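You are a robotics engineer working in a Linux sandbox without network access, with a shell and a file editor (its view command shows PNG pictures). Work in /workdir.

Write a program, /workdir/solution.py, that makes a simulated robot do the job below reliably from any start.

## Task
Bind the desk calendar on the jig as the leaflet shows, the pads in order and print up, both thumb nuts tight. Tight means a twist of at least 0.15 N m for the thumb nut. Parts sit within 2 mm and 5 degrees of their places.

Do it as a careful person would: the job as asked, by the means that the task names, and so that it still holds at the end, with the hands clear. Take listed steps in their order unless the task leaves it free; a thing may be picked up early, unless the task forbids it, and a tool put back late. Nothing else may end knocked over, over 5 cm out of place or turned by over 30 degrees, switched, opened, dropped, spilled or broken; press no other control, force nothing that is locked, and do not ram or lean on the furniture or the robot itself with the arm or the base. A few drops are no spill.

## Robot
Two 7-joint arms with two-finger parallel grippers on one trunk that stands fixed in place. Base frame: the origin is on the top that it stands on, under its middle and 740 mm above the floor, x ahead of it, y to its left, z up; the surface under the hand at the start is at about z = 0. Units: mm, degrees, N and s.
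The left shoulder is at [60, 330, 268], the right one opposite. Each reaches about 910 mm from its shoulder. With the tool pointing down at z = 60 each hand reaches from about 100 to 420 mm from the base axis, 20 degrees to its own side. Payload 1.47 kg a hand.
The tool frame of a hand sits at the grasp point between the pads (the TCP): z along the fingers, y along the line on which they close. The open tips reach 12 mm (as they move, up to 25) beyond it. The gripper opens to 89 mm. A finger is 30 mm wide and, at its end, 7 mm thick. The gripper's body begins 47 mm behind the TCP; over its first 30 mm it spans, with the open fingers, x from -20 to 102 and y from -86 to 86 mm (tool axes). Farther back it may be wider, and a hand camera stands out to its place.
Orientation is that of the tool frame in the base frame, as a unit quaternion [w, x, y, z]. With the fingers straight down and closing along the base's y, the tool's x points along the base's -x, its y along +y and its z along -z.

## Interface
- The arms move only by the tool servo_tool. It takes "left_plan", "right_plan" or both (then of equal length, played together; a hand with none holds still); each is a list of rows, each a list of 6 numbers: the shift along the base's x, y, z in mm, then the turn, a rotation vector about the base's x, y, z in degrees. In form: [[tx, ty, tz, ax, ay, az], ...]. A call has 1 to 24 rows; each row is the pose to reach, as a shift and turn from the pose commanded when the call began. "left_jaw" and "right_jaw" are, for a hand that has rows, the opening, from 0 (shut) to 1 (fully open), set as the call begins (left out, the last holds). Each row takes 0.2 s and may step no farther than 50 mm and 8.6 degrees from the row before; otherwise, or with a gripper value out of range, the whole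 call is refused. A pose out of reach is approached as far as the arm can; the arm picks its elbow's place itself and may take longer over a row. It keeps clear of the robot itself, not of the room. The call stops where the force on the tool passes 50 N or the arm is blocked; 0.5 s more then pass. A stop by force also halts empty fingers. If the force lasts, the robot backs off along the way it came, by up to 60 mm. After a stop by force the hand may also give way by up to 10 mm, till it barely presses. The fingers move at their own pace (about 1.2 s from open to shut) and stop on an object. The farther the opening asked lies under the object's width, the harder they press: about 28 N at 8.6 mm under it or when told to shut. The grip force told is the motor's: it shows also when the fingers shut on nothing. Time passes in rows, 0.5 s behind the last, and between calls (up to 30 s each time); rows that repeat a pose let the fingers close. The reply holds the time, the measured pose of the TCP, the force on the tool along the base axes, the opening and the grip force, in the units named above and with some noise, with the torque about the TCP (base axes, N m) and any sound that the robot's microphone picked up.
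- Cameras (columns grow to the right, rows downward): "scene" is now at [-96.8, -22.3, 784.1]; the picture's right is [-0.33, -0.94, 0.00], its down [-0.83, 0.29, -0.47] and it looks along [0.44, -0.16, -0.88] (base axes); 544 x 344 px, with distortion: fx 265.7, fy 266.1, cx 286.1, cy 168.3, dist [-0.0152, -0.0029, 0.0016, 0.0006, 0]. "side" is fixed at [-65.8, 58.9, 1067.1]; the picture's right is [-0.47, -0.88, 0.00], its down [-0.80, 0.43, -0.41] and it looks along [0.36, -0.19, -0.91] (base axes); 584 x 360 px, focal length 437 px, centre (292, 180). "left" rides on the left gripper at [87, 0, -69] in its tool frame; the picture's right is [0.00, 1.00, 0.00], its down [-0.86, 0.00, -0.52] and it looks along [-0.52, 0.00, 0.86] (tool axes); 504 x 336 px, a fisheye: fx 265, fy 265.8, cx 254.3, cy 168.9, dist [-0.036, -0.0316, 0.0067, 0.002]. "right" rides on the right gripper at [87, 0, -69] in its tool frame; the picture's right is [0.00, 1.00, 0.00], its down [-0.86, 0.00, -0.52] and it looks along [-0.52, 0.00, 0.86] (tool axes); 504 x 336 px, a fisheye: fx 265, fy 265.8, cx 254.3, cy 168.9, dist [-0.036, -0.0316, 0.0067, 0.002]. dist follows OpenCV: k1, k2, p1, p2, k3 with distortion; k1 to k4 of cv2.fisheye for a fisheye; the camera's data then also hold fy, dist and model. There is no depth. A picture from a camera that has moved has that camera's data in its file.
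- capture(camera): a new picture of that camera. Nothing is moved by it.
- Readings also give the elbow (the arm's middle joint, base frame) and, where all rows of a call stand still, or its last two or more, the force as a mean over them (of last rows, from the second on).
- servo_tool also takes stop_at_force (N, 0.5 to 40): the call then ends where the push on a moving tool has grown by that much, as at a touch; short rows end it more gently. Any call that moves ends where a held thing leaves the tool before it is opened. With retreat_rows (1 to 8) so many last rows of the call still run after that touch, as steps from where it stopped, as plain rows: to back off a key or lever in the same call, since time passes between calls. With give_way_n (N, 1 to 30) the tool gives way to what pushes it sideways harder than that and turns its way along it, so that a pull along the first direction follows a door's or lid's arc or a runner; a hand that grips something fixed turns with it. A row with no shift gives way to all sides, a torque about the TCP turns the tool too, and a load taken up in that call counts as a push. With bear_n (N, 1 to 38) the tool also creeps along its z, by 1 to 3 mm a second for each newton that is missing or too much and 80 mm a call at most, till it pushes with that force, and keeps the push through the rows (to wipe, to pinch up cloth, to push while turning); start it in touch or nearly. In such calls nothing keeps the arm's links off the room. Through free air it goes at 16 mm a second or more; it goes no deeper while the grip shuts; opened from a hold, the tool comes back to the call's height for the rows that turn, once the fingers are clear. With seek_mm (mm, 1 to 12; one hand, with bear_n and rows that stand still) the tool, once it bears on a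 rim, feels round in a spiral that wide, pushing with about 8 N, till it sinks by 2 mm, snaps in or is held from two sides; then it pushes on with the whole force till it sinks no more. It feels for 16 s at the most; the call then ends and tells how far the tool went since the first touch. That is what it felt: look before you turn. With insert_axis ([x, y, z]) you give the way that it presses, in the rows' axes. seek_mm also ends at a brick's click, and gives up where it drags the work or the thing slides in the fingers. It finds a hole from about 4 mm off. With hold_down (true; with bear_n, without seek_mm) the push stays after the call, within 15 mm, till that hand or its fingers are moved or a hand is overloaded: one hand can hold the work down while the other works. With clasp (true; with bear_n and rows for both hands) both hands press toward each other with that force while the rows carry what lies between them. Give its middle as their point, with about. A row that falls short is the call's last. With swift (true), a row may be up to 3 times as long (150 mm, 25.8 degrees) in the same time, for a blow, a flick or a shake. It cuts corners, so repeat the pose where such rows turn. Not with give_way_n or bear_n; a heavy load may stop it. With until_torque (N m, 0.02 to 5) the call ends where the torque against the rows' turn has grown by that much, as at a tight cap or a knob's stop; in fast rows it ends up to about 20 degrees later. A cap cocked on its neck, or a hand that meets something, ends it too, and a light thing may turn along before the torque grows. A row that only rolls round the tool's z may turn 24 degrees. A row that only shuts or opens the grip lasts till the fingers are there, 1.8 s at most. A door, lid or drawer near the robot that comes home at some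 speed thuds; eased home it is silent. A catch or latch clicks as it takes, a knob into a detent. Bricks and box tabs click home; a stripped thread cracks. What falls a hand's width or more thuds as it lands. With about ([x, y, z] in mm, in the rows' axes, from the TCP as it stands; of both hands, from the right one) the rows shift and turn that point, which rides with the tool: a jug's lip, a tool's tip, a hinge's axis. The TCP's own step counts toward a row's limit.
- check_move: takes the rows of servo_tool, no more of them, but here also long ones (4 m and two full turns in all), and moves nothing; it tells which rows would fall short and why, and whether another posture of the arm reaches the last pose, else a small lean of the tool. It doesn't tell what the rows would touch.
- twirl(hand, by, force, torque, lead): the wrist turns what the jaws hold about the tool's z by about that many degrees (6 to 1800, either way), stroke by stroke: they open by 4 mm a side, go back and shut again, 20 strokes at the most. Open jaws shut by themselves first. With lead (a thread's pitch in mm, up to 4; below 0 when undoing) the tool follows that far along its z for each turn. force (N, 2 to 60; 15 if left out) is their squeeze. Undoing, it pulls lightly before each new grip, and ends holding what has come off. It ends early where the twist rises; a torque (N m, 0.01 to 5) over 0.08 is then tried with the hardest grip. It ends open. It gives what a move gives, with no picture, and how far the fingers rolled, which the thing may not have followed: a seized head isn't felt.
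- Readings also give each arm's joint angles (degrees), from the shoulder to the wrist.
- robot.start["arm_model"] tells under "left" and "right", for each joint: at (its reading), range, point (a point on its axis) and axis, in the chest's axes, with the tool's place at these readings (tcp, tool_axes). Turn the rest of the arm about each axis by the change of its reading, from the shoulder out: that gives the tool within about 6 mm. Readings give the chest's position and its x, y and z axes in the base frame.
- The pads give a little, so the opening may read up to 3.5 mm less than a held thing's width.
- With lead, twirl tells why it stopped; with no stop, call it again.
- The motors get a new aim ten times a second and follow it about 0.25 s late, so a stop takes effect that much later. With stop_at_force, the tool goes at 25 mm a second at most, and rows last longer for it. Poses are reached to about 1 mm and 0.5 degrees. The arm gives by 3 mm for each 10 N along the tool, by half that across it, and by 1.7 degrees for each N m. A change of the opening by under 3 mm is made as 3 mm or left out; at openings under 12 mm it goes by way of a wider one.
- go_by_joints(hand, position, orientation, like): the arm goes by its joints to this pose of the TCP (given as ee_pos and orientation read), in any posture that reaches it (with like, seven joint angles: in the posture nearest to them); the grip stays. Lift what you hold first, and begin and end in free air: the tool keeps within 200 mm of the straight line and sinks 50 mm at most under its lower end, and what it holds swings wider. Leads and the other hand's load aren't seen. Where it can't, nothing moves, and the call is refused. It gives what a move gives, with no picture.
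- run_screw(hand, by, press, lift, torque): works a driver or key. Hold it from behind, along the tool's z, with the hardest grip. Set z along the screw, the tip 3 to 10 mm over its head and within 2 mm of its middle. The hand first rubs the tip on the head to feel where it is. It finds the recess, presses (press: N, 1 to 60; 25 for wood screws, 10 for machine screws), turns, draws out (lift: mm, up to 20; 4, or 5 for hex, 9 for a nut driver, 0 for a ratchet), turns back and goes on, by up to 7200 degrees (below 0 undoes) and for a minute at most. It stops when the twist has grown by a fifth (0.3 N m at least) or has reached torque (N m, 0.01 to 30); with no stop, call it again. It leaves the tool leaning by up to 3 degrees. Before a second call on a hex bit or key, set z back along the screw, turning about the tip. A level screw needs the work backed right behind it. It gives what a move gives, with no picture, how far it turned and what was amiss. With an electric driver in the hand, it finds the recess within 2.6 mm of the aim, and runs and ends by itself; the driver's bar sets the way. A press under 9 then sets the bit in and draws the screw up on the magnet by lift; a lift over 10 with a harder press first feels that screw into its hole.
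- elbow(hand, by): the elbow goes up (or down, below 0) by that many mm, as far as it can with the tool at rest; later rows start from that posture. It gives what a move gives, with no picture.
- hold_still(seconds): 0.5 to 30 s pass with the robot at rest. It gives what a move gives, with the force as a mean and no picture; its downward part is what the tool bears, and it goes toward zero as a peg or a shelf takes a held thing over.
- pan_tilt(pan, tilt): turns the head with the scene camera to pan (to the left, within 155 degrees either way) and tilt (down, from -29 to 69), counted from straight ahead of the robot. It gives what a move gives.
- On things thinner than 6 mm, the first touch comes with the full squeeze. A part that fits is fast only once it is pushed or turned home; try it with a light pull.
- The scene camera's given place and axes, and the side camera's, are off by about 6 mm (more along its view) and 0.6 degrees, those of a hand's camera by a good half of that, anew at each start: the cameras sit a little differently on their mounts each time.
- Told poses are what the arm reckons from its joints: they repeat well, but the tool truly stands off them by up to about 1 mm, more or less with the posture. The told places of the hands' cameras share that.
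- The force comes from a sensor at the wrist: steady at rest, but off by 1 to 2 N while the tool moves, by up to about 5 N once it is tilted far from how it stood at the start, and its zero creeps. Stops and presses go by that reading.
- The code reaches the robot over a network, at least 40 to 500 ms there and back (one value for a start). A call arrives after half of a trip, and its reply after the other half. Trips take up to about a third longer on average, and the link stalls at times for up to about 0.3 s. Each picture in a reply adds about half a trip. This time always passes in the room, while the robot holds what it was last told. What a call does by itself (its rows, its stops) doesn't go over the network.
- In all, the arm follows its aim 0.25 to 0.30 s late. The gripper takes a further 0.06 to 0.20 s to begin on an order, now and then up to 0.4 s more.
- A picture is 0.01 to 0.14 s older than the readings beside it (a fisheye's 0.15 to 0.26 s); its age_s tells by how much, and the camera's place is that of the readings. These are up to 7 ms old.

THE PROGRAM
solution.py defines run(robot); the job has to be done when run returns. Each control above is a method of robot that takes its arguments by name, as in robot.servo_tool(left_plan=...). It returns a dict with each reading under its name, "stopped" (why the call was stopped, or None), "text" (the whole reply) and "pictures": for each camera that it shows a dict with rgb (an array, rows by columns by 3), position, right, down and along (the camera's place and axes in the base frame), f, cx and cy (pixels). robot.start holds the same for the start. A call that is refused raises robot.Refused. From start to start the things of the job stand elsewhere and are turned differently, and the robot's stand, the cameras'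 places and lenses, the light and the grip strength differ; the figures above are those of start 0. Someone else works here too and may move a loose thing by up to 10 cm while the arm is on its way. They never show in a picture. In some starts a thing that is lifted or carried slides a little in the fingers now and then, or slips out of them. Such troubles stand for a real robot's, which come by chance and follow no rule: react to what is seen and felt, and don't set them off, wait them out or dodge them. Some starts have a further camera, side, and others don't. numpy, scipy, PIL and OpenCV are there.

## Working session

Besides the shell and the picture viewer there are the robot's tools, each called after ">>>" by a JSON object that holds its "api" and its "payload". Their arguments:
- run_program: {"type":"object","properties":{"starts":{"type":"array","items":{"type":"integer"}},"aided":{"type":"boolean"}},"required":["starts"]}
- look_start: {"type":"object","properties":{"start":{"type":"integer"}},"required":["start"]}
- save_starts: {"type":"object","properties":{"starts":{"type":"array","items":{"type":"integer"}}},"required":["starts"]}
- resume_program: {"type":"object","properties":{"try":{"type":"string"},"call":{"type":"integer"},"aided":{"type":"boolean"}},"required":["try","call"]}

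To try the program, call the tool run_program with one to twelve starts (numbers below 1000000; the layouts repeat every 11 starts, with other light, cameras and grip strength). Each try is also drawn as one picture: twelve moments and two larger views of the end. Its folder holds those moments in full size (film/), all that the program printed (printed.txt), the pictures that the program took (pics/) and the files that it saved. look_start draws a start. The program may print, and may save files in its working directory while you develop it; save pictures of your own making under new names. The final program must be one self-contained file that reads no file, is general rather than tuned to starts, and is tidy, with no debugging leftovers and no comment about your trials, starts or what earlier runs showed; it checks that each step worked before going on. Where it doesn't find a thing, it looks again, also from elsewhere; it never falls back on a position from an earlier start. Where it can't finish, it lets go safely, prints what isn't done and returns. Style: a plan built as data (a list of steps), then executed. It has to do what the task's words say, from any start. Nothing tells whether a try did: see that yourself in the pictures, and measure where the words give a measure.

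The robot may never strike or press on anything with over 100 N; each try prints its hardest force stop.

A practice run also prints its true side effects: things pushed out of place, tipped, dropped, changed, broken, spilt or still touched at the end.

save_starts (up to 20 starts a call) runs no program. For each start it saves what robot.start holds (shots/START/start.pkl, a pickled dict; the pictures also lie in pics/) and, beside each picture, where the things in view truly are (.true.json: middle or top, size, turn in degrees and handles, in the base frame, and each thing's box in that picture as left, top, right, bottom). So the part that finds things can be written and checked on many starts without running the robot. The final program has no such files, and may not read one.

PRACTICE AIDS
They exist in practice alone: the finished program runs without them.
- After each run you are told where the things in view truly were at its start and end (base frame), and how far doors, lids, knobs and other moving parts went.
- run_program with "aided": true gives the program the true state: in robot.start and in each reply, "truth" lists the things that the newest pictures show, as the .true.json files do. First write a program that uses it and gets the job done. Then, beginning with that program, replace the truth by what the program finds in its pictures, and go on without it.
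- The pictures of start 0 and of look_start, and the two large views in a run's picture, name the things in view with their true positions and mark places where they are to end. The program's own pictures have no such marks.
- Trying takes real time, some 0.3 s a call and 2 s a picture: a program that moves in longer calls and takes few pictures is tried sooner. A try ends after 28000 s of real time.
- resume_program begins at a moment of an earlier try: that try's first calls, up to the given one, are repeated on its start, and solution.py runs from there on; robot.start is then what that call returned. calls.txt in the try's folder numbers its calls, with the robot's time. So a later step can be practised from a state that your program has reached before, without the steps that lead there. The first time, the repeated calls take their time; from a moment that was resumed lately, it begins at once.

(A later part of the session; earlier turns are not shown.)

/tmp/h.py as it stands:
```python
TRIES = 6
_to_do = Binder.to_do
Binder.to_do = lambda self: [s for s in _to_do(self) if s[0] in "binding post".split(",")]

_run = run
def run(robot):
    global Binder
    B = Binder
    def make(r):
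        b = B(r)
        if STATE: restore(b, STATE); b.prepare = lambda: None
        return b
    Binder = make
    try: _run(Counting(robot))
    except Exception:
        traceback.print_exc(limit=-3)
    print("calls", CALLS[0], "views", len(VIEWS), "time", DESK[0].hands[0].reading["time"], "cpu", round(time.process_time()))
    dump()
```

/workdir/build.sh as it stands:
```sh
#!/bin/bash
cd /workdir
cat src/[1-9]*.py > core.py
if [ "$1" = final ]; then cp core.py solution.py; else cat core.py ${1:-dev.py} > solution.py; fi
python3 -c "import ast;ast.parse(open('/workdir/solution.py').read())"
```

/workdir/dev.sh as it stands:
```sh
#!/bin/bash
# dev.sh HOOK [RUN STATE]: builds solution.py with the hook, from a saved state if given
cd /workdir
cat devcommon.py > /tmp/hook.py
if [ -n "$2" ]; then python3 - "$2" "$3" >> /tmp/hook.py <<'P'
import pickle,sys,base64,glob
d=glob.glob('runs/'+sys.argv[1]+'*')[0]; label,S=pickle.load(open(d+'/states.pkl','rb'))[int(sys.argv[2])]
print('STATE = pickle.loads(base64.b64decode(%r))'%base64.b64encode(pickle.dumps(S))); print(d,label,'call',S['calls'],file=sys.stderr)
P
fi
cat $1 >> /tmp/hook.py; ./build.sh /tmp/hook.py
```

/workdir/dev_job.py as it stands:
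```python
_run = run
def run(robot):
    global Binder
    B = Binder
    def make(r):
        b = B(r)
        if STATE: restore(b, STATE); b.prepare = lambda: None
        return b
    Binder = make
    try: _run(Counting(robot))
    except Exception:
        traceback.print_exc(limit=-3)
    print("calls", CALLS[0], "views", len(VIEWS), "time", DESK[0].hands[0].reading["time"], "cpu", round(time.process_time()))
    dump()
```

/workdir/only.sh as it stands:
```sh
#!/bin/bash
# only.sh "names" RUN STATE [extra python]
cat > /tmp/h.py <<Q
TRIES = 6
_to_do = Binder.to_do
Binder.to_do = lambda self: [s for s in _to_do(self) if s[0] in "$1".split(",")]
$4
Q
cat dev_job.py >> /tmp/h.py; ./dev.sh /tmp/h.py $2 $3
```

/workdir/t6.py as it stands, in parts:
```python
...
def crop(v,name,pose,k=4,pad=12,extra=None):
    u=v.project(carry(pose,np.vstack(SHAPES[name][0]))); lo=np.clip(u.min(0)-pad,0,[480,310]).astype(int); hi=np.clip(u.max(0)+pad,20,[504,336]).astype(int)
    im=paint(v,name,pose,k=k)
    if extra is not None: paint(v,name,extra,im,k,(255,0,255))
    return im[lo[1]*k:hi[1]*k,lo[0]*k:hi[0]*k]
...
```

```bash
cd /workdir && cat lg.sh && ./lg.sh 049_start150 "." 170 | tail -50; ./only.sh "binding post" 048_start147 3
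```

```text
#!/bin/bash
# lg.sh RUN [grep pattern]
grep -v "^    text: .*\(force on the tool changed\)" runs/$1*/log.txt | sed "s/stop_at_force/sf/; s/servo //; s/stopped in row.*changed by.*/STOP/; s/np.float64//; s/0\.0, 0\.0, 0\.0\]/]/; s/\(_jaw': [0-9]\.[0-9][0-9]\)[0-9]*/\1/" | grep -E "${2:-.}" | cut -c1-${3:-170}
    fit inspect binding post (323.6 -58.6 32.4 | 178.3 84.7 3.4) d [ 0.39 -0.52  0.68 -0.1   0.66 -0.13] shown 0.23 sup 0.89 open 0.00 miss 0.43
258 506s l (3, [0.0, 0.0, 15.6, ])  -> (289.5 -61.3 69.9 | 0.2 -30.4 5.3) F [-0.7, -0.1, -0.6] M [-0.01, -0.12, -0.03] o 5.9 
259 511s l (23, [120.7, 37.9, 0.1, -37.6, -41.1, 123.3])  -> (410.0 -23.5 69.8 | -40.3 -6.9 150.5) F [0.1, 0.1, 0.0] M [-0.05, 0.03, -0.07] o 5.9 
260 516s l (20, [1.5, 21.1, 0.2, 4.1, -85.0, 84.8])  -> (411.6 -3.0 70.3 | 0.9 62.2 -84.2) F [0.9, 0.2, 0.5] M [-0.11, 0.06, 0.03] o 5.9 
261 517s l (3, [-0.1, 0.6, -26.8, -0.2, 0.1, 0.1])  -> (411.6 -2.1 43.5 | 0.2 61.8 -84.6) F [0.9, 0.1, 0.4] M [-0.08, 0.05, 0.03] o 5.9 
262 520s l (14, [0.0, 0.0, -18.0, ]) {'sf': 3.0} -> (411.3 -2.0 33.1 | 0.2 61.8 -84.6) F [1.1, 0.6, 1.3] M [-0.09, 0.06, 0.04] o 5.9 STOP
263 522s l (5, [0.0, 0.0, 0.0, ]) {'left_jaw': 0.23} -> (411.3 -2.0 33.1 | 0.2 61.8 -84.6) F [0.9, 0.4, 0.7] M [-0.12, 0.05, 0.04] o 20.7 
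264 524s l (6, [0.0, 0.0, 45.0, ])  -> (411.6 -2.1 77.5 | 0.2 61.8 -84.6) F [1.0, 0.3, 0.5] M [-0.09, 0.06, 0.04] o 20.7 
    choose binding post (409.1 20.9 0.4 | 0.0 2.9 95.4) ('left', (1.0), '(403.8 23.3 55.1 | 2.9 -0.0 -174.6)', [-45.0, -28.0, 0.0, 143.0, -0.0, 65.0, -0.0])
265 525s l (4, [0.0, 0.0, 72.5, ])  -> (412.1 -1.6 150.6 | 0.2 61.8 -84.6) F [0.8, 0.3, 0.4] M [-0.08, 0.05, 0.02] o 20.7 
266 527s go_by l   -> (512.2 -168.5 151.3 | 2.0 16.1 -128.8) F [-0.4, -0.7, 0.2] M [0.05, -0.03, -0.02] o 20.7 
267 529s go_by l   -> (403.8 23.7 150.2 | 3.0 -0.1 -174.6) F [-0.4, 0.0, -0.5] M [0.0, -0.05, -0.01] o 20.7 
268 hold_still {'seconds': 0.5} view 18
269 capture {'camera': 'left'} view 18
    seen binding post (409.7 21.1 0.0 | 0.0 0.0 95.3) grain 0.89 sup 0.96
270 532s l (5, [0.5, -2.6, -60.4, 3.0, 0.0, -0.2]) {'left_jaw': 0.23} -> (403.9 20.5 89.7 | 0.2 0.2 -174.5) F [-0.6, 0.0, -0.2] M [0.01, -0.09, -0.02] o 20.7 
271 capture {'camera': 'left'} view 19
    seen binding post (408.9 21.2 -0.2 | 0.0 0.0 97.9) grain 0.68 sup 0.99
272 534s l (3, [0.1, 0.0, -10.0, 0.2, 0.2, 2.4])  -> (404.3 21.1 79.7 | -0.3 0.3 -172.4) F [-0.5, -0.1, -0.4] M [0.0, -0.06, -0.02] o 20.7 
273 535s l (2, [-0.3, -0.6, -0.0, -0.4, 0.2, 0.3])  -> (403.9 20.2 79.8 | 0.1 -0.0 -171.9) F [-0.5, -0.1, -0.4] M [0.02, -0.06, -0.02] o 20.7 
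274 538s l (8, [0.1, 0.3, -25.1, 0.1, 0.0, -0.3]) {'sf': 6.0} -> (404.3 20.2 54.6 | -0.1 -0.4 -172.4) F [-0.5, 0.0, -0.4] M [0.0, -0.07, -0.02] o 20.7 
275 540s l (5, [0.0, 0.0, 0.0, ]) {'left_jaw': 0.0} -> (404.2 20.3 54.5 | -0.1 -0.4 -172.4) F [-0.4, 0.0, -0.4] M [-0.01, -0.07, -0.02] o 5.9 
276 542s l (6, [0.0, 0.0, 25.0, ])  -> (404.5 20.3 79.5 | -0.1 -0.3 -172.4) F [-0.6, 0.1, -0.7] M [-0.02, -0.08, -0.03] o 5.9 
277 capture {'camera': 'left'} view 20
    fit inspect binding post (409.2 21.3 24.7 | 0.1 -0.6 98.3) d [-0.12  0.05 -0.18  0.54  0.28  0.41] shown 0.51 sup 1.00 open 0.00 miss 0.19
278 543s l (2, [0.0, 0.0, 10.5, ])  -> (404.4 20.4 89.8 | -0.1 -0.4 -172.4) F [-0.4, -0.2, -0.7] M [0.03, -0.05, -0.02] o 5.9 
279 547s l (17, [-54.1, -235.6, 10.2, -0.6, 0.3, -98.1])  -> (350.1 -215.3 100.5 | 0.5 0.0 89.7) F [-0.4, 0.1, -0.4] M [-0.02, -0.06, -0.02] o 5.9 
===== 4 ('set_post',) call 279 cpu 35 wall 837
280 548s l (3, [0.2, 20.1, -5.7, 0.2, -0.1, -0.2])  -> (350.6 -195.2 94.2 | 0.5 -0.2 89.7) F [-0.5, -0.1, -0.7] M [0.0, -0.08, -0.03] o 5.9 
281 capture {'camera': 'left'} view 21
    fit inspect binding post (350.2 -200.3 39.0 | 0.2 0.6 -0.4) d [-0.09 -0.09 -0.37  0.27  0.55 -0.83] shown 0.50 sup 0.94 open 0.00 miss 0.25
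282 550s l (2, [-0.8, 0.4, -3.0, -0.2, -0.6, 0.6])  -> (349.6 -194.9 91.6 | -0.2 0.1 90.1) F [-0.5, -0.2, -0.6] M [0.02, -0.07, -0.03] o 5.9 
283 552s l (11, [0.0, 0.0, -14.0, ]) {'sf': 3.0} -> (349.9 -195.5 84.3 | -0.2 0.1 90.1) F [-0.4, -0.1, -0.2] M [-0.01, -0.07, -0.01] o 5.9 STOP
284 capture {'camera': 'left'} view 22
    fit set_post jig (335.9 -175.4 -0.3 | -0.1 0.0 0.3) d [-0.04 -0.29 -0.28 -0.11  0.04  0.16] shown 0.59 sup 0.98 open 0.97 miss 0.27
    fit set_post binding post (350.2 -200.5 29.7 | 0.5 -0.3 -0.0) d [-0.09  0.31  0.    0.53 -0.21  0.  ] shown 0.48 sup 0.96 open 0.00 miss 0.28
285 553s l (2, [0.0, 0.0, 3.0, ])  -> (349.5 -195.2 87.4 | -0.2 0.1 90.1) F [-0.4, -0.1, -0.6] M [0.01, -0.06, -0.02] o 5.9 
286 554s l (3, [0.7, -19.5, 0.0, -0.6, 0.4, 0.4])  -> (350.4 -214.5 87.4 | 0.0 0.6 90.2) F [-0.3, 0.1, -0.6] M [-0.02, -0.03, -0.02] o 5.9 
287 556s l (7, [-0.2, -0.2, -10.1, -0.0, 0.1, 0.3]) {'sf': 3.0} -> (350.8 -214.4 83.3 | 0.6 0.4 90.7) F [-0.6, 0.1, -0.6] M [0.02, -0.08, -0.02] o 5.9 STOP
288 557s l (2, [0.0, 0.0, 2.0, ])  -> (349.8 -214.3 85.4 | 0.5 0.5 90.7) F [-0.5, -0.2, -0.5] M [0.02, -0.07, -0.02] o 5.9 
289 558s l (2, [0.1, -0.1, 0.0, -0.2, -0.4, -0.0])  -> (350.7 -214.3 85.3 | 0.0 0.6 90.6) F [-0.4, -0.2, -0.6] M [0.02, -0.06, -0.03] o 5.9 
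290 559s l (2, [-0.8, -0.1, 0.0, -0.0, 0.1, -0.0])  -> (349.5 -214.1 85.3 | 0.0 0.6 90.6) F [-0.4, -0.2, -0.6] M [0.03, -0.04, -0.02] o 5.9 
291 561s l (5, [0.4, -0.3, -8.0, -0.0, 0.1, -0.0]) {'sf': 3.0} -> (349.8 -214.3 80.2 | 0.0 0.6 90.6) F [-0.4, -0.3, -0.2] M [-0.01, -0.05, -0.02] o 5.9 STOP
292 563s l (5, [0.0, 0.0, 0.0, ]) {'left_jaw': 0.23} -> (349.9 -214.3 80.2 | 0.0 0.6 90.6) F [-0.4, -0.1, -0.5] M [0.0, -0.05, -0.01] o 20.7 
293 565s l (7, [0.0, 0.0, 45.0, ])  -> (350.2 -214.2 125.3 | 0.0 0.6 90.6) F [-0.4, -0.1, -0.5] M [0.02, -0.07, -0.02] o 20.7 
294 capture {'camera': 'left'} view 23
    fit in_seat binding post (350.1 -219.1 25.5 | 0.9 -0.0 -0.4) d [ 0.    0.96 -0.48  0.88 -0.   -0.59] shown 1.00 sup 0.98 open 0.00 miss 0.35
295 566s l (4, [0.0, 0.0, 24.7, ])  -> (350.1 -214.2 150.0 | 0.0 0.6 90.6) F [-0.3, -0.1, -0.5] M [0.01, -0.04, -0.02] o 20.7 
296 568s go_by l   -> (385.2 272.5 230.1 | 0.2 0.0 170.1) F [-0.4, -0.1, -0.6] M [0.01, -0.04, -0.01] o 20.7 
297 hold_still {'seconds': 0.5} view 24runs/048_start147 ('set_post',) call 106
```

>>> {"api": "resume_program", "payload": {"try": "048_start147", "call": 106, "aided": true}}

```text
start 147: the program ran to its end; ended at 241 s after 25 calls; force stops 0; side effects: none; picture: runs/050_start147/film.png
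truly, at the start (base frame, mm): back board middle [298.0, -391.0, 19.0], turned -94.0 degrees; orange pad middle [347.0, 245.0, 20.0], turned -91.0 degrees; yellow pad middle [391.0, -397.0, 20.0], turned -94.0 degrees; pink pad middle [533.0, 240.0, 20.0], turned -91.0 degrees; blue pad middle [205.0, -385.0, 20.0], turned -94.0 degrees; green cover middle [440.0, 243.0, 19.0], turned -91.0 degrees; walnut header bar middle [181.0, -8.0, 5.0], turned 124.0 degrees; binding post middle [543.0, -396.0, 25.0], turned -10.0 degrees; binding post middle [175.0, -166.0, 25.0], turned 111.0 degrees; thumb nut middle [361.0, -1.0, 7.0], turned -62.0 degrees; thumb nut middle [240.0, -261.0, 7.0], turned -103.0 degrees; leaflet middle [595.0, -114.0, 133.0], turned -91.0 degrees; pad board middle [298.0, -391.0, 9.0], turned -94.0 degrees; pocket notebook middle [597.0, -580.0, 6.0], turned -86.0 degrees; pad board middle [440.0, 243.0, 9.0], turned -91.0 degrees
truly, at the end (base frame, mm): back board middle [298.0, -391.0, 19.0], turned -94.0 degrees; orange pad middle [347.0, 245.0, 20.0], turned -91.0 degrees; yellow pad middle [391.0, -397.0, 20.0], turned -94.0 degrees; pink pad middle [533.0, 240.0, 20.0], turned -91.0 degrees; blue pad middle [205.0, -385.0, 20.0], turned -94.0 degrees; green cover middle [440.0, 243.0, 19.0], turned -91.0 degrees; walnut header bar middle [181.0, -8.0, 5.0], turned 124.0 degrees; binding post middle [300.0, -220.0, 51.0], turned 91.0 degrees; binding post middle [300.0, -130.0, 51.0], turned 90.0 degrees; thumb nut middle [361.0, -1.0, 7.0], turned -62.0 degrees; thumb nut middle [240.0, -261.0, 7.0], turned -103.0 degrees; pad board middle [440.0, 243.0, 9.0], turned -91.0 degrees; pad board middle [298.0, -391.0, 9.0], turned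 -94.0 degrees; twine ball middle [627.0, 390.0, 37.0], turned -86.0 degrees; pocket notebook middle [597.0, -580.0, 6.0], turned -86.0 degrees
The calendar is bound.
calls 131 views 3 time 241.1 cpu 1
```

```bash
cd /workdir && ./lg.sh 050_start147 "Setback|=====" 150; ./build.sh final && awk 'length>120' solution.py | wc -l; wc -l solution.py; python3 -m pyflakes solution.py 2>&1 | head; grep -n "open(\|truth\|pickle\|imwrite" solution.py; cp -r src src_050; cp solution.py final_050.py; md5sum solution.py; nproc; uptime
```

```text
===== 0 ('advance', 'binding post', 1) call 106 cpu 1 wall 261
===== 1 ('set_post',) call 108 cpu 1 wall 267
0
2263 solution.py
python3.13: No module named pyflakes
ffcc084426296b9d9a12360c11b190b5  solution.py
2
 11:04:25 up 1 day,  5:28,  0 users,  load average: 0.00, 0.00, 0.03
```

>>> {"api": "run_program", "payload": {"starts": [159,160,161,162,163,164,165,166,167,168,169,170], "aided": false}}

```text
start 159: the program ran to its end; ended at 1075 s after 466 calls; force stops 0; side effects: none; picture: runs/051_start159/film.png
truly, at the start (base frame, mm): back board middle [354.0, -452.0, 19.0], turned -88.0 degrees; orange pad middle [177.0, 249.0, 20.0], turned -90.0 degrees; yellow pad middle [447.0, -449.0, 20.0], turned -88.0 degrees; pink pad middle [363.0, 248.0, 20.0], turned -90.0 degrees; blue pad middle [261.0, -455.0, 20.0], turned -88.0 degrees; green cover middle [270.0, 248.0, 19.0], turned -90.0 degrees; walnut header bar middle [194.0, -22.0, 5.0], turned 163.0 degrees; binding post middle [410.0, -180.0, 25.0], turned -81.0 degrees; binding post middle [244.0, 102.0, 25.0], turned -127.0 degrees; thumb nut middle [195.0, -193.0, 7.0], turned 7.0 degrees; thumb nut middle [329.0, -141.0, 7.0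], turned -128.0 degrees; leaflet middle [583.0, -125.0, 133.0], turned -88.0 degrees; pad board middle [354.0, -452.0, 9.0], turned -88.0 degrees; scented candle middle [608.0, 52.0, 600.0], turned -99.0 degrees; scented candle middle [603.0, 160.0, 600.0], turned -93.0 degrees; pocket notebook middle [597.0, -580.0, 6.0], turned -86.0 degrees
truly, at the end (base frame, mm): back board middle [282.0, -175.0, 31.0], turned -90.0 degrees; orange pad middle [283.0, -175.0, 36.0], turned -90.0 degrees; yellow pad middle [282.0, -175.0, 42.0], turned -89.0 degrees; pink pad middle [282.0, -175.0, 48.0], turned -90.0 degrees; blue pad middle [282.0, -175.0, 54.0], turned -90.0 degrees; green cover middle [282.0, -175.0, 58.0], turned -90.0 degrees; walnut header bar middle [300.0, -175.0, 64.0], turned 90.0 degrees; binding post middle [300.0, -130.0, 51.0], turned -94.0 degrees; binding post middle [300.0, -220.0, 51.0], turned 176.0 degrees; thumb nut middle [300.0, -220.0, 75.0], turned 17.0 degrees; thumb nut middle [300.0, -130.0, 75.0], turned -56.0 degrees; pad board middle [354.0, -452.0, 9.0], turned -88.0 degrees; pad board middle [270.0, 248.0, 9.0], turned -90.0 degrees; twine ball middle [627.0, 390.0, 37.0], turned -86.0 degrees; pocket notebook middle [597.0, -580.0, 6.0], turned -86.0 degrees; scented candle middle [603.0, 160.0, 600.0], turned -93.0 degrees
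Setback: the thumb nut slipped out of the fingers.
Setback: the thumb nut slipped out of the fingers.
The calendar is bound.

start 160: the program ran to its end; ended at 967 s after 414 calls; force stops 0; side effects: none; picture: runs/051_start160/film.png
truly, at the start (base frame, mm): back board middle [311.0, -436.0, 19.0], turned -88.0 degrees; orange pad middle [196.0, 239.0, 20.0], turned -80.0 degrees; yellow pad middle [404.0, -433.0, 20.0], turned -88.0 degrees; pink pad middle [379.0, 270.0, 20.0], turned -80.0 degrees; blue pad middle [218.0, -438.0, 20.0], turned -88.0 degrees; green cover middle [287.0, 255.0, 19.0], turned -80.0 degrees; walnut header bar middle [435.0, -178.0, 5.0], turned 111.0 degrees; binding post middle [229.0, -295.0, 25.0], turned -163.0 degrees; binding post middle [189.0, -110.0, 25.0], turned -138.0 degrees; thumb nut middle [348.0, 22.0, 7.0], turned -12.0 degrees; thumb nut middle [562.0, -446.0, 7.0], turned -111.0 degrees; leaflet middle [632.0, -73.0, 133.0], turned -86.0 degrees; pad board middle [311.0, -436.0, 9.0], turned -88.0 degrees; scented candle middle [657.0, -60.0, 600.0], turned -81.0 degrees; scented candle middle [657.0, -178.0, 600.0], turned -84.0 degrees; scented candle middle [658.0, 52.0, 600.0], turned -99.0 degrees
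truly, at the end (base frame, mm): back board middle [332.0, -175.0, 31.0], turned -90.0 degrees; orange pad middle [332.0, -175.0, 36.0], turned -90.0 degrees; yellow pad middle [332.0, -175.0, 42.0], turned -90.0 degrees; pink pad middle [332.0, -175.0, 48.0], turned -90.0 degrees; blue pad middle [332.0, -175.0, 54.0], turned -90.0 degrees; green cover middle [332.0, -175.0, 58.0], turned -90.0 degrees; walnut header bar middle [350.0, -175.0, 64.0], turned 90.0 degrees; binding post middle [350.0, -220.0, 51.0], turned 176.0 degrees; thumb nut middle [350.0, -130.0, 75.0], turned -94.0 degrees; thumb nut middle [350.0, -220.0, 75.0], turned -173.0 degrees; pad board middle [287.0, 255.0, 9.0], turned -80.0 degrees; pad board middle [311.0, -436.0, 9.0], turned -88.0 degrees; twine ball middle [677.0, 390.0, 37.0], turned -86.0 degrees; pocket notebook middle [647.0, -580.0, 6.0], turned -86.0 degrees; leaflet middle [632.0, -73.0, 133.0], turned -86.0 degrees
Setback: the yellow pad slipped out of the fingers.
The calendar is bound.

start 161: the program ran to its end; ended at 965 s after 392 calls; force stops 0; side effects: none; picture: runs/051_start161/film.png
truly, at the start (base frame, mm): back board middle [366.0, -445.0, 19.0], turned -100.0 degrees; orange pad middle [195.0, 167.0, 20.0], turned -72.0 degrees; yellow pad middle [457.0, -461.0, 20.0], turned -100.0 degrees; pink pad middle [371.0, 226.0, 20.0], turned -72.0 degrees; blue pad middle [274.0, -429.0, 20.0], turned -100.0 degrees; green cover middle [283.0, 197.0, 19.0], turned -72.0 degrees; walnut header bar middle [449.0, -124.0, 5.0], turned 167.0 degrees; binding post middle [402.0, -46.0, 25.0], turned -165.0 degrees; binding post middle [494.0, 27.0, 25.0], turned 47.0 degrees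; thumb nut middle [198.0, -220.0, 7.0], turned 13.0 degrees; thumb nut middle [451.0, -210.0, 7.0], turned -12.0 degrees; pad board middle [366.0, -445.0, 9.0], turned -100.0 degrees; leaflet middle [641.0, -110.0, 133.0], turned -90.0 degrees; pocket notebook middle [647.0, -580.0, 6.0], turned -86.0 degrees; pad board middle [283.0, 197.0, 9.0], turned -72.0 degrees
truly, at the end (base frame, mm): back board middle [332.0, -176.0, 31.0], turned -90.0 degrees; orange pad middle [332.0, -175.0, 36.0], turned -90.0 degrees; yellow pad middle [332.0, -175.0, 42.0], turned -90.0 degrees; pink pad middle [332.0, -175.0, 48.0], turned -90.0 degrees; blue pad middle [332.0, -175.0, 54.0], turned -90.0 degrees; green cover middle [332.0, -175.0, 58.0], turned -90.0 degrees; walnut header bar middle [350.0, -175.0, 64.0], turned 90.0 degrees; binding post middle [350.0, -130.0, 51.0], turned -94.0 degrees; binding post middle [350.0, -220.0, 51.0], turned 86.0 degrees; thumb nut middle [350.0, -220.0, 75.0], turned -62.0 degrees; thumb nut middle [350.0, -130.0, 75.0], turned -87.0 degrees; pad board middle [283.0, 197.0, 9.0], turned -72.0 degrees; pad board middle [366.0, -445.0, 9.0], turned -100.0 degrees; twine ball middle [677.0, 390.0, 37.0], turned -86.0 degrees; pocket notebook middle [647.0, -580.0, 6.0], turned -86.0 degrees
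The calendar is bound.

start 162: the program ran to its end; ended at 977 s after 392 calls; force stops 0; side effects: none; picture: runs/051_start162/film.png
truly, at the start (base frame, mm): back board middle [315.0, -391.0, 19.0], turned -92.0 degrees; orange pad middle [334.0, 231.0, 20.0], turned -84.0 degrees; yellow pad middle [408.0, -394.0, 20.0], turned -92.0 degrees; pink pad middle [519.0, 252.0, 20.0], turned -84.0 degrees; blue pad middle [222.0, -388.0, 20.0], turned -92.0 degrees; green cover middle [427.0, 242.0, 19.0], turned -84.0 degrees; walnut header bar middle [493.0, -171.0, 5.0], turned -110.0 degrees; binding post middle [160.0, -8.0, 25.0], turned -121.0 degrees; binding post middle [476.0, 27.0, 25.0], turned 29.0 degrees; thumb nut middle [398.0, -236.0, 7.0], turned -135.0 degrees; thumb nut middle [248.0, -234.0, 7.0], turned -11.0 degrees; leaflet middle [644.0, -90.0, 133.0], turned -90.0 degrees; pad board middle [315.0, -391.0, 9.0], turned -92.0 degrees; pocket notebook middle [647.0, -580.0, 6.0], turned -86.0 degrees; pad board middle [427.0, 242.0, 9.0], turned -84.0 degrees
truly, at the end (base frame, mm): back board middle [332.0, -175.0, 31.0], turned -90.0 degrees; orange pad middle [332.0, -175.0, 36.0], turned -89.0 degrees; yellow pad middle [332.0, -175.0, 42.0], turned -90.0 degrees; pink pad middle [332.0, -175.0, 48.0], turned -90.0 degrees; blue pad middle [332.0, -175.0, 54.0], turned -90.0 degrees; green cover middle [332.0, -175.0, 58.0], turned -90.0 degrees; walnut header bar middle [350.0, -175.0, 64.0], turned -90.0 degrees; binding post middle [350.0, -220.0, 51.0], turned 177.0 degrees; binding post middle [350.0, -130.0, 51.0], turned -3.0 degrees; thumb nut middle [350.0, -130.0, 75.0], turned -11.0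 degrees; thumb nut middle [350.0, -220.0, 75.0], turned 108.0 degrees; pad board middle [427.0, 242.0, 9.0], turned -84.0 degrees; pad board middle [315.0, -391.0, 9.0], turned -92.0 degrees; twine ball middle [677.0, 390.0, 37.0], turned -86.0 degrees; pocket notebook middle [647.0, -580.0, 6.0], turned -86.0 degrees
The calendar is bound.

start 163: the program ran to its end; ended at 1033 s after 474 calls; force stops 0; side effects: none; picture: runs/051_start163/film.png
truly, at the start (base frame, mm): back board middle [350.0, -415.0, 19.0], turned -75.0 degrees; orange pad middle [274.0, 256.0, 20.0], turned -97.0 degrees; yellow pad middle [440.0, -392.0, 20.0], turned -75.0 degrees; pink pad middle [459.0, 234.0, 20.0], turned -97.0 degrees; blue pad middle [260.0, -439.0, 20.0], turned -75.0 degrees; green cover middle [366.0, 245.0, 19.0], turned -97.0 degrees; walnut header bar middle [429.0, 41.0, 5.0], turned -108.0 degrees; binding post middle [390.0, -116.0, 25.0], turned -26.0 degrees; binding post middle [215.0, -156.0, 25.0], turned 14.0 degrees; thumb nut middle [211.0, -8.0, 7.0], turned 167.0 degrees; thumb nut middle [542.0, -307.0, 7.0], turned 145.0 degrees; leaflet middle [630.0, -18.0, 133.0], turned -89.0 degrees; pad board middle [350.0, -415.0, 9.0], turned -75.0 degrees; pocket notebook middle [647.0, -580.0, 6.0], turned -86.0 degrees; pad board middle [366.0, 245.0, 9.0], turned -97.0 degrees
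truly, at the end (base frame, mm): back board middle [332.0, -175.0, 31.0], turned -90.0 degrees; orange pad middle [332.0, -175.0, 36.0], turned -90.0 degrees; yellow pad middle [332.0, -175.0, 42.0], turned -90.0 degrees; pink pad middle [332.0, -175.0, 48.0], turned -90.0 degrees; blue pad middle [332.0, -175.0, 54.0], turned -90.0 degrees; green cover middle [332.0, -175.0, 58.0], turned -90.0 degrees; walnut header bar middle [350.0, -175.0, 64.0], turned -90.0 degrees; binding post middle [350.0, -130.0, 51.0], turned -93.0 degrees; binding post middle [350.0, -220.0, 51.0], turned -4.0 degrees; thumb nut middle [350.0, -130.0, 75.0], turned 82.0 degrees; thumb nut middle [350.0, -220.0, 75.0], turned 87.0 degrees; pad board middle [366.0, 245.0, 9.0], turned -97.0 degrees; pad board middle [350.0, -415.0, 9.0], turned -75.0 degrees; twine ball middle [677.0, 390.0, 37.0], turned -86.0 degrees; leaflet middle [630.0, -18.0, 133.0], turned -89.0 degrees; pocket notebook middle [647.0, -580.0, 6.0], turned -86.0 degrees
Setback: the post does not go into its pocket.
The calendar is bound.

start 164: the program ran to its end; ended at 1005 s after 469 calls; force stops 0; side effects: none; picture: runs/051_start164/film.png
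truly, at the start (base frame, mm): back board middle [320.0, -457.0, 19.0], turned -63.0 degrees; orange pad middle [257.0, 217.0, 20.0], turned -89.0 degrees; yellow pad middle [403.0, -415.0, 20.0], turned -63.0 degrees; pink pad middle [443.0, 222.0, 20.0], turned -89.0 degrees; blue pad middle [237.0, -498.0, 20.0], turned -63.0 degrees; green cover middle [350.0, 220.0, 19.0], turned -89.0 degrees; walnut header bar middle [230.0, -134.0, 5.0], turned 87.0 degrees; binding post middle [224.0, -3.0, 25.0], turned 116.0 degrees; binding post middle [597.0, 142.0, 25.0], turned 133.0 degrees; thumb nut middle [483.0, 7.0, 7.0], turned 18.0 degrees; thumb nut middle [470.0, -284.0, 7.0], turned 162.0 degrees; leaflet middle [641.0, -110.0, 133.0], turned -90.0 degrees; pad board middle [320.0, -457.0, 9.0], turned -63.0 degrees; pad board middle [350.0, 220.0, 9.0], turned -89.0 degrees; pocket notebook middle [647.0, -580.0, 6.0], turned -86.0 degrees
truly, at the end (base frame, mm): back board middle [332.0, -174.0, 31.0], turned -90.0 degrees; orange pad middle [332.0, -175.0, 36.0], turned -90.0 degrees; yellow pad middle [332.0, -175.0, 42.0], turned -90.0 degrees; pink pad middle [332.0, -175.0, 48.0], turned -90.0 degrees; blue pad middle [332.0, -175.0, 54.0], turned -90.0 degrees; green cover middle [332.0, -175.0, 58.0], turned -90.0 degrees; walnut header bar middle [350.0, -175.0, 64.0], turned 90.0 degrees; binding post middle [350.0, -130.0, 51.0], turned 86.0 degrees; binding post middle [350.0, -220.0, 51.0], turned 86.0 degrees; thumb nut middle [350.0, -130.0, 75.0], turned -69.0 degrees; thumb nut middle [350.0, -220.0, 75.0], turned 104.0 degrees; pad board middle [350.0, 220.0, 9.0], turned -89.0 degrees; pad board middle [320.0, -457.0, 9.0],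 turned -63.0 degrees; twine ball middle [677.0, 390.0, 37.0], turned -86.0 degrees; pocket notebook middle [647.0, -580.0, 6.0], turned -86.0 degrees
Setback: the yellow pad does not go down the posts.
The calendar is bound.

start 165: the program ran to its end; ended at 984 s after 382 calls; force stops 0; side effects: none; picture: runs/051_start165/film.png
truly, at the start (base frame, mm): back board middle [345.0, -456.0, 19.0], turned -83.0 degrees; orange pad middle [241.0, 215.0, 20.0], turned -91.0 degrees; yellow pad middle [437.0, -444.0, 20.0], turned -83.0 degrees; pink pad middle [427.0, 212.0, 20.0], turned -91.0 degrees; blue pad middle [252.0, -467.0, 20.0], turned -83.0 degrees; green cover middle [334.0, 214.0, 19.0], turned -91.0 degrees; walnut header bar middle [205.0, -90.0, 5.0], turned -87.0 degrees; binding post middle [384.0, -262.0, 25.0], turned -76.0 degrees; binding post middle [393.0, -104.0, 25.0], turned 145.0 degrees; thumb nut middle [114.0, -30.0, 7.0], turned 180.0 degrees; thumb nut middle [275.0, 21.0, 7.0], turned -56.0 degrees; leaflet middle [591.0, -110.0, 133.0], turned -90.0 degrees; pad board middle [345.0, -456.0, 9.0], turned -83.0 degrees; pocket notebook middle [597.0, -580.0, 6.0], turned -86.0 degrees; pad board middle [334.0, 214.0, 9.0], turned -91.0 degrees
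truly, at the end (base frame, mm): back board middle [282.0, -175.0, 31.0], turned -90.0 degrees; orange pad middle [282.0, -175.0, 36.0], turned -90.0 degrees; yellow pad middle [282.0, -175.0, 42.0], turned -90.0 degrees; pink pad middle [282.0, -175.0, 48.0], turned -90.0 degrees; blue pad middle [282.0, -175.0, 54.0], turned -90.0 degrees; green cover middle [282.0, -175.0, 58.0], turned -90.0 degrees; walnut header bar middle [300.0, -175.0, 64.0], turned -90.0 degrees; binding post middle [300.0, -220.0, 51.0], turned -93.0 degrees; binding post middle [300.0, -130.0, 51.0], turned 86.0 degrees; thumb nut middle [300.0, -220.0, 75.0], turned -62.0 degrees; thumb nut middle [300.0, -130.0, 75.0], turned -148.0 degrees; pad board middle [345.0, -456.0, 9.0], turned -83.0 degrees; pad board middle [334.0, 214.0, 9.0], turned -91.0 degrees; twine ball middle [627.0, 390.0, 37.0], turned -86.0 degrees; pocket notebook middle [597.0, -580.0, 6.0], turned -86.0 degrees
Setback: the thumb nut is not seen in its place.
The calendar is bound.

start 166: the program ran to its end; ended at 1028 s after 387 calls; force stops 0; side effects: none; picture: runs/051_start166/film.png
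truly, at the start (base frame, mm): back board middle [329.0, -464.0, 19.0], turned -104.0 degrees; orange pad middle [241.0, 255.0, 20.0], turned -99.0 degrees; yellow pad middle [419.0, -486.0, 20.0], turned -104.0 degrees; pink pad middle [425.0, 225.0, 20.0], turned -99.0 degrees; blue pad middle [238.0, -442.0, 20.0], turned -104.0 degrees; green cover middle [333.0, 240.0, 19.0], turned -99.0 degrees; walnut header bar middle [354.0, -1.0, 5.0], turned -113.0 degrees; binding post middle [346.0, -188.0, 25.0], turned 123.0 degrees; binding post middle [199.0, -21.0, 25.0], turned 57.0 degrees; thumb nut middle [149.0, -281.0, 7.0], turned 55.0 degrees; thumb nut middle [401.0, -283.0, 7.0], turned -42.0 degrees; leaflet middle [573.0, -106.0, 133.0], turned -88.0 degrees; pad board middle [329.0, -464.0, 9.0], turned -104.0 degrees; pad board middle [333.0, 240.0, 9.0], turned -99.0 degrees
truly, at the end (base frame, mm): back board middle [283.0, -175.0, 31.0], turned -90.0 degrees; orange pad middle [282.0, -175.0, 36.0], turned -90.0 degrees; yellow pad middle [282.0, -175.0, 42.0], turned -90.0 degrees; pink pad middle [282.0, -175.0, 48.0], turned -90.0 degrees; blue pad middle [282.0, -175.0, 54.0], turned -90.0 degrees; green cover middle [282.0, -175.0, 58.0], turned -90.0 degrees; walnut header bar middle [300.0, -175.0, 64.0], turned -90.0 degrees; binding post middle [300.0, -130.0, 51.0], turned 86.0 degrees; binding post middle [300.0, -220.0, 51.0], turned 86.0 degrees; thumb nut middle [300.0, -220.0, 75.0], turned 19.0 degrees; thumb nut middle [300.0, -130.0, 75.0], turned -94.0 degrees; pad board middle [333.0, 240.0, 9.0], turned -99.0 degrees; pad board middle [329.0, -464.0, 9.0], turned -104.0 degrees; twine ball middle [627.0, 390.0, 37.0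], turned -86.0 degrees; pocket notebook middle [597.0, -580.0, 6.0], turned -86.0 degrees; leaflet middle [573.0, -106.0, 133.0], turned -88.0 degrees
The calendar is bound.

start 167: the program ran to its end; ended at 1085 s after 391 calls; force stops 0; side effects: none; picture: runs/051_start167/film.png
truly, at the start (base frame, mm): back board middle [334.0, -465.0, 19.0], turned -92.0 degrees; orange pad middle [283.0, 225.0, 20.0], turned -86.0 degrees; yellow pad middle [427.0, -468.0, 20.0], turned -92.0 degrees; pink pad middle [469.0, 238.0, 20.0], turned -86.0 degrees; blue pad middle [241.0, -461.0, 20.0], turned -92.0 degrees; green cover middle [376.0, 231.0, 19.0], turned -86.0 degrees; walnut header bar middle [359.0, -304.0, 5.0], turned -166.0 degrees; binding post middle [323.0, -157.0, 25.0], turned -25.0 degrees; binding post middle [315.0, -49.0, 25.0], turned -147.0 degrees; thumb nut middle [406.0, 25.0, 7.0], turned -109.0 degrees; thumb nut middle [209.0, -195.0, 7.0], turned 102.0 degrees; leaflet middle [589.0, -154.0, 133.0], turned -90.0 degrees; pad board middle [334.0, -465.0, 9.0], turned -92.0 degrees; pocket notebook middle [597.0, -580.0, 6.0], turned -86.0 degrees; pad board middle [376.0, 231.0, 9.0], turned -86.0 degrees
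truly, at the end (base frame, mm): back board middle [282.0, -175.0, 31.0], turned -89.0 degrees; orange pad middle [282.0, -175.0, 36.0], turned -89.0 degrees; yellow pad middle [282.0, -175.0, 42.0], turned -90.0 degrees; pink pad middle [282.0, -175.0, 48.0], turned -90.0 degrees; blue pad middle [282.0, -175.0, 54.0], turned -90.0 degrees; green cover middle [282.0, -175.0, 58.0], turned -90.0 degrees; walnut header bar middle [300.0, -175.0, 64.0], turned -90.0 degrees; binding post middle [300.0, -130.0, 51.0], turned -94.0 degrees; binding post middle [300.0, -220.0, 51.0], turned 177.0 degrees; thumb nut middle [300.0, -220.0, 75.0], turned 131.0 degrees; thumb nut middle [300.0, -130.0, 75.0], turned 39.0 degrees; pad board middle [334.0, -465.0, 9.0], turned -92.0 degrees; pad board middle [376.0, 231.0, 9.0], turned -86.0 degrees; twine ball middle [627.0, 390.0, 37.0], turned -86.0 degrees; pocket notebook middle [597.0, -580.0, 6.0], turned -86.0 degrees; leaflet middle [589.0, -154.0, 133.0], turned -90.0 degrees
The calendar is bound.

start 168: the program ran to its end; ended at 944 s after 401 calls; force stops 0; side effects: none; picture: runs/051_start168/film.png
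truly, at the start (base frame, mm): back board middle [274.0, -367.0, 19.0], turned -96.0 degrees; orange pad middle [214.0, 265.0, 20.0], turned -71.0 degrees; yellow pad middle [366.0, -377.0, 20.0], turned -96.0 degrees; pink pad middle [390.0, 326.0, 20.0], turned -71.0 degrees; blue pad middle [181.0, -356.0, 20.0], turned -96.0 degrees; green cover middle [302.0, 296.0, 19.0], turned -71.0 degrees; walnut header bar middle [310.0, 41.0, 5.0], turned 17.0 degrees; binding post middle [314.0, -203.0, 25.0], turned -112.0 degrees; binding post middle [351.0, -219.0, 25.0], turned 144.0 degrees; thumb nut middle [167.0, -57.0, 7.0], turned 129.0 degrees; thumb nut middle [295.0, -121.0, 7.0], turned 90.0 degrees; leaflet middle [541.0, -60.0, 133.0], turned -90.0 degrees; pocket notebook middle [547.0, -530.0, 6.0], turned -86.0 degrees; pad board middle [274.0, -367.0, 9.0], turned -96.0 degrees; pad board middle [302.0, 296.0, 9.0], turned -71.0 degrees
truly, at the end (base frame, mm): back board middle [232.0, -125.0, 31.0], turned -90.0 degrees; orange pad middle [232.0, -125.0, 36.0], turned -90.0 degrees; yellow pad middle [232.0, -125.0, 42.0], turned -90.0 degrees; pink pad middle [232.0, -125.0, 48.0], turned -90.0 degrees; blue pad middle [232.0, -125.0, 54.0], turned -90.0 degrees; green cover middle [232.0, -125.0, 58.0], turned -90.0 degrees; walnut header bar middle [250.0, -125.0, 64.0], turned 90.0 degrees; binding post middle [250.0, -80.0, 51.0], turned 177.0 degrees; binding post middle [250.0, -170.0, 51.0], turned 86.0 degrees; thumb nut middle [250.0, -170.0, 75.0], turned 17.0 degrees; thumb nut middle [250.0, -80.0, 75.0], turned -168.0 degrees; pad board middle [302.0, 296.0, 9.0], turned -71.0 degrees; pad board middle [274.0, -367.0, 9.0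], turned -96.0 degrees; twine ball middle [577.0, 440.0, 37.0], turned -86.0 degrees; pocket notebook middle [547.0, -530.0, 6.0], turned -86.0 degrees
The calendar is bound.

start 169: the program ran to its end; ended at 1207 s after 446 calls; force stops 0; side effects: none; picture: runs/051_start169/film.png
truly, at the start (base frame, mm): back board middle [298.0, -391.0, 19.0], turned -94.0 degrees; orange pad middle [347.0, 245.0, 20.0], turned -91.0 degrees; yellow pad middle [391.0, -397.0, 20.0], turned -94.0 degrees; pink pad middle [533.0, 240.0, 20.0], turned -91.0 degrees; blue pad middle [205.0, -385.0, 20.0], turned -94.0 degrees; green cover middle [440.0, 243.0, 19.0], turned -91.0 degrees; walnut header bar middle [181.0, -8.0, 5.0], turned 124.0 degrees; binding post middle [543.0, -396.0, 25.0], turned -10.0 degrees; binding post middle [175.0, -166.0, 25.0], turned 111.0 degrees; thumb nut middle [361.0, -1.0, 7.0], turned -62.0 degrees; thumb nut middle [240.0, -261.0, 7.0], turned -103.0 degrees; leaflet middle [595.0, -114.0, 133.0], turned -91.0 degrees; pad board middle [298.0, -391.0, 9.0], turned -94.0 degrees; pocket notebook middle [597.0, -580.0, 6.0], turned -86.0 degrees; pad board middle [440.0, 243.0, 9.0], turned -91.0 degrees
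truly, at the end (base frame, mm): back board middle [282.0, -175.0, 31.0], turned -90.0 degrees; orange pad middle [282.0, -175.0, 36.0], turned -90.0 degrees; yellow pad middle [282.0, -175.0, 42.0], turned -90.0 degrees; pink pad middle [282.0, -175.0, 48.0], turned -90.0 degrees; blue pad middle [282.0, -174.0, 54.0], turned -90.0 degrees; green cover middle [282.0, -174.0, 58.0], turned -90.0 degrees; walnut header bar middle [300.0, -175.0, 64.0], turned 90.0 degrees; binding post middle [300.0, -220.0, 51.0], turned 88.0 degrees; binding post middle [300.0, -130.0, 51.0], turned 87.0 degrees; thumb nut middle [300.0, -220.0, 75.0], turned -87.0 degrees; thumb nut middle [300.0, -130.0, 75.0], turned 138.0 degrees; pad board middle [440.0, 243.0, 9.0], turned -91.0 degrees; pad board middle [298.0, -391.0, 9.0], turned -94.0 degrees; twine ball middle [627.0, 390.0, 37.0], turned -86.0 degrees; pocket notebook middle [597.0, -580.0, 6.0], turned -86.0 degrees
Setback: the left hand did not get through (out of reach).
The calendar is bound.

start 170: the program ran to its end; ended at 972 s after 390 calls; force stops 0; side effects: none; picture: runs/051_start170/film.png
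truly, at the start (base frame, mm): back board middle [354.0, -452.0, 19.0], turned -88.0 degrees; orange pad middle [177.0, 249.0, 20.0], turned -90.0 degrees; yellow pad middle [447.0, -449.0, 20.0], turned -88.0 degrees; pink pad middle [363.0, 248.0, 20.0], turned -90.0 degrees; blue pad middle [261.0, -455.0, 20.0], turned -88.0 degrees; green cover middle [270.0, 248.0, 19.0], turned -90.0 degrees; walnut header bar middle [194.0, -22.0, 5.0], turned 163.0 degrees; binding post middle [410.0, -180.0, 25.0], turned -81.0 degrees; binding post middle [244.0, 102.0, 25.0], turned -127.0 degrees; thumb nut middle [195.0, -193.0, 7.0], turned 7.0 degrees; thumb nut middle [329.0, -141.0, 7.0], turned -128.0 degrees; leaflet middle [583.0, -125.0, 133.0], turned -88.0 degrees; pad board middle [354.0, -452.0, 9.0], turned -88.0 degrees; pocket notebook middle [597.0, -580.0, 6.0], turned -86.0 degrees
truly, at the end (base frame, mm): back board middle [282.0, -175.0, 31.0], turned -90.0 degrees; orange pad middle [282.0, -175.0, 36.0], turned -90.0 degrees; yellow pad middle [282.0, -175.0, 42.0], turned -89.0 degrees; pink pad middle [282.0, -175.0, 48.0], turned -90.0 degrees; blue pad middle [282.0, -175.0, 54.0], turned -90.0 degrees; green cover middle [282.0, -175.0, 58.0], turned -90.0 degrees; walnut header bar middle [300.0, -175.0, 64.0], turned 90.0 degrees; binding post middle [300.0, -130.0, 51.0], turned -94.0 degrees; binding post middle [300.0, -220.0, 51.0], turned 176.0 degrees; thumb nut middle [300.0, -220.0, 75.0], turned 90.0 degrees; thumb nut middle [300.0, -130.0, 75.0], turned 139.0 degrees; pad board middle [270.0, 248.0, 9.0], turned -90.0 degrees; pad board middle [354.0, -452.0, 9.0], turned -88.0 degrees; twine ball middle [627.0, 390.0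, 37.0], turned -86.0 degrees; pocket notebook middle [597.0, -580.0, 6.0], turned -86.0 degrees
Setback: the thumb nut is no longer where it was.
The calendar is bound.
```

```bash
cd /workdir && ls runs/051_start160 runs/051_start160/film && head -5 runs/051_start160/calls.txt && for s in $(seq 159 170); do echo "== $s"; grep -i twirl runs/051_start$s/calls.txt | cut -c1-200; done
```

```text
runs/051_start160:
calls.txt
film
film.png
pics
printed.txt
solution.py

runs/051_start160/film:
00_0s.png
01_33s.png
02_58s.png
03_119s.png
04_167s.png
05_209s.png
06_291s.png
07_366s.png
08_507s.png
09_757s.png
10_860s.png
11_967s.png
1 5.3 s go_by_joints
2 6.4 s hold_still
3 7.7 s go_by_joints
4 8.8 s hold_still
5 8.8 s capture
== 159
394 732.2 s twirl
398 787.7 s twirl
401 828.8 s twirl
454 965.5 s twirl
457 1018.8 s twirl
462 1070.0 s twirl
== 160
367 651.5 s twirl
370 705.0 s twirl
373 756.5 s twirl
404 860.1 s twirl
407 912.8 s twirl
410 961.3 s twirl
== 161
325 590.6 s twirl
328 643.5 s twirl
331 692.1 s twirl
382 857.0 s twirl
385 909.3 s twirl
388 959.2 s twirl
== 162
339 656.0 s twirl
344 712.3 s twirl
349 765.4 s twirl
380 865.0 s twirl
383 919.3 s twirl
388 970.6 s twirl
== 163
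423 713.9 s twirl
426 767.1 s twirl
430 817.6 s twirl
462 923.4 s twirl
465 976.3 s twirl
470 1027.3 s twirl
== 164
418 687.0 s twirl
423 742.1 s twirl
426 790.0 s twirl
459 896.6 s twirl
462 950.0 s twirl
465 1000.2 s twirl
== 165
322 626.5 s twirl
327 682.9 s twirl
330 733.5 s twirl
358 835.5 s twirl
361 889.0 s twirl
364 939.1 s twirl
378 977.3 s twirl
== 166
314 635.9 s twirl
318 690.4 s twirl
322 742.3 s twirl
375 916.0 s twirl
380 971.8 s twirl
383 1021.0 s twirl
== 167
344 757.1 s twirl
348 813.2 s twirl
353 867.4 s twirl
381 973.7 s twirl
384 1027.6 s twirl
387 1077.2 s twirl
== 168
355 637.9 s twirl
358 690.0 s twirl
361 741.0 s twirl
390 835.4 s twirl
393 888.0 s twirl
396 937.1 s twirl
== 169
399 878.3 s twirl
402 933.2 s twirl
407 985.5 s twirl
436 1095.2 s twirl
439 1148.8 s twirl
442 1199.5 s twirl
== 170
345 653.5 s twirl
348 707.0 s twirl
351 755.9 s twirl
378 860.5 s twirl
381 914.3 s twirl
385 966.6 s twirl
```

View /workdir/runs/051_start160/film.png

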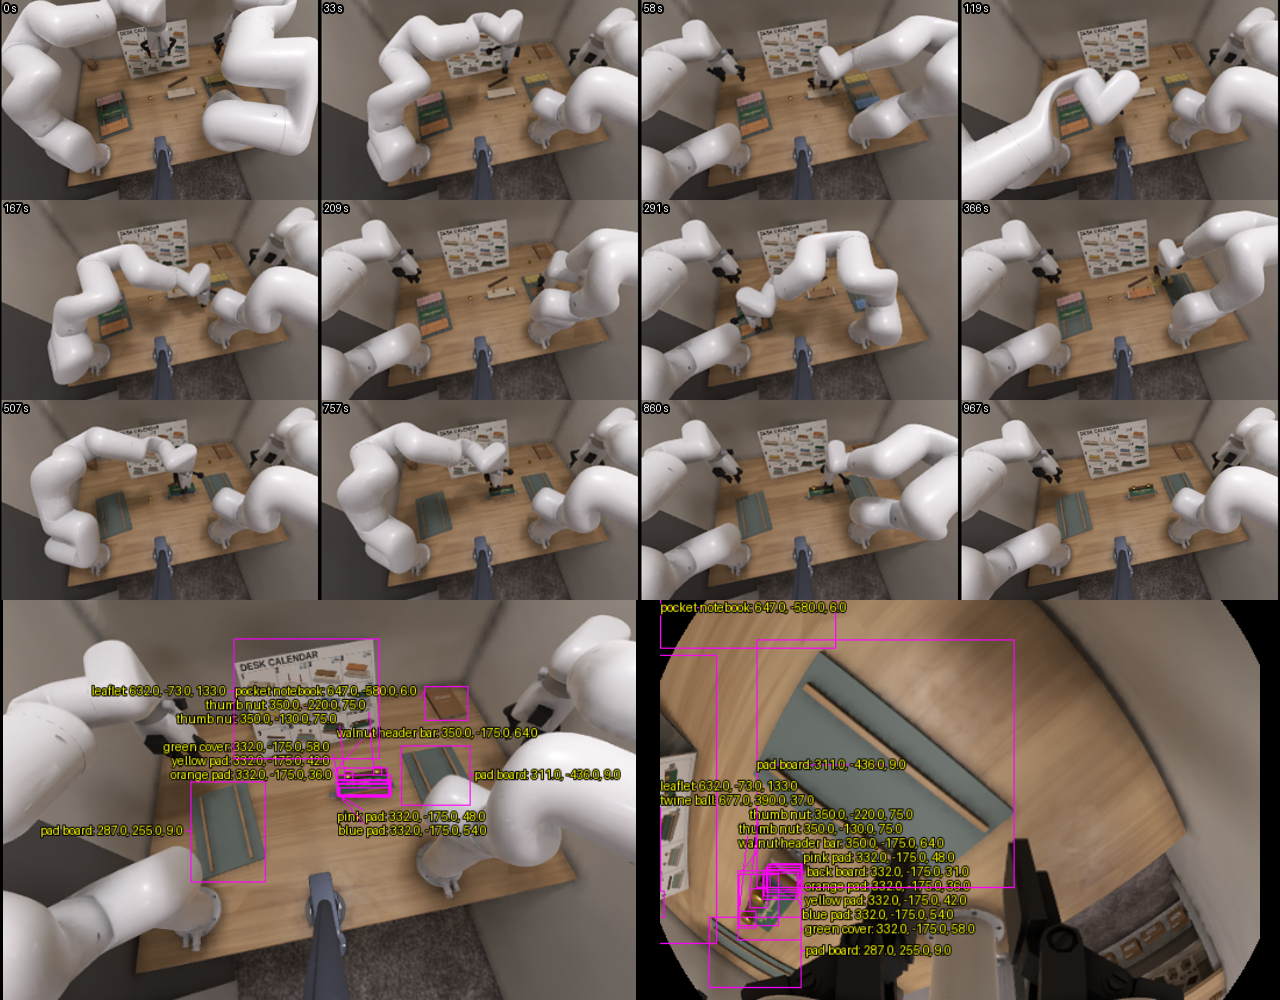

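```bash
cd /workdir && md5sum solution.py runs/051_start160/solution.py && python3 - <<'E'
import glob, json, numpy as np
from PIL import Image, ImageDraw
tiles=[]
for s in range(159,171):
    fs=sorted(f for f in glob.glob(f'runs/051_start{s}/pics/*.png') if 'left' in f or 'right' in f)
    f=fs[-1]
    im=Image.open(f).convert('RGB').crop((92,20,412,260))
    ImageDraw.Draw(im).text((3,3),f'{s} {f.split("/")[-1]}',fill=(255,255,0))
    tiles.append(im)
M=Image.new('RGB',(320*4,240*3))
for i,t in enumerate(tiles): M.paste(t,(320*(i%4),240*(i//4)))
M.save('/tmp/ends.png')
E
ls runs/051_start165/pics | tail -20
```

```text
ffcc084426296b9d9a12360c11b190b5  solution.py
ffcc084426296b9d9a12360c11b190b5  runs/051_start160/solution.py
352_left.json
352_left.png
377_left.json
377_left.png
380_left.json
380_left.png
382_left.json
382_left.png
388_left.json
388_left.png
392_left.json
392_left.png
415_left.json
415_left.png
419_left.json
419_left.png
422_left.json
422_left.png
429_left.json
429_left.png
```

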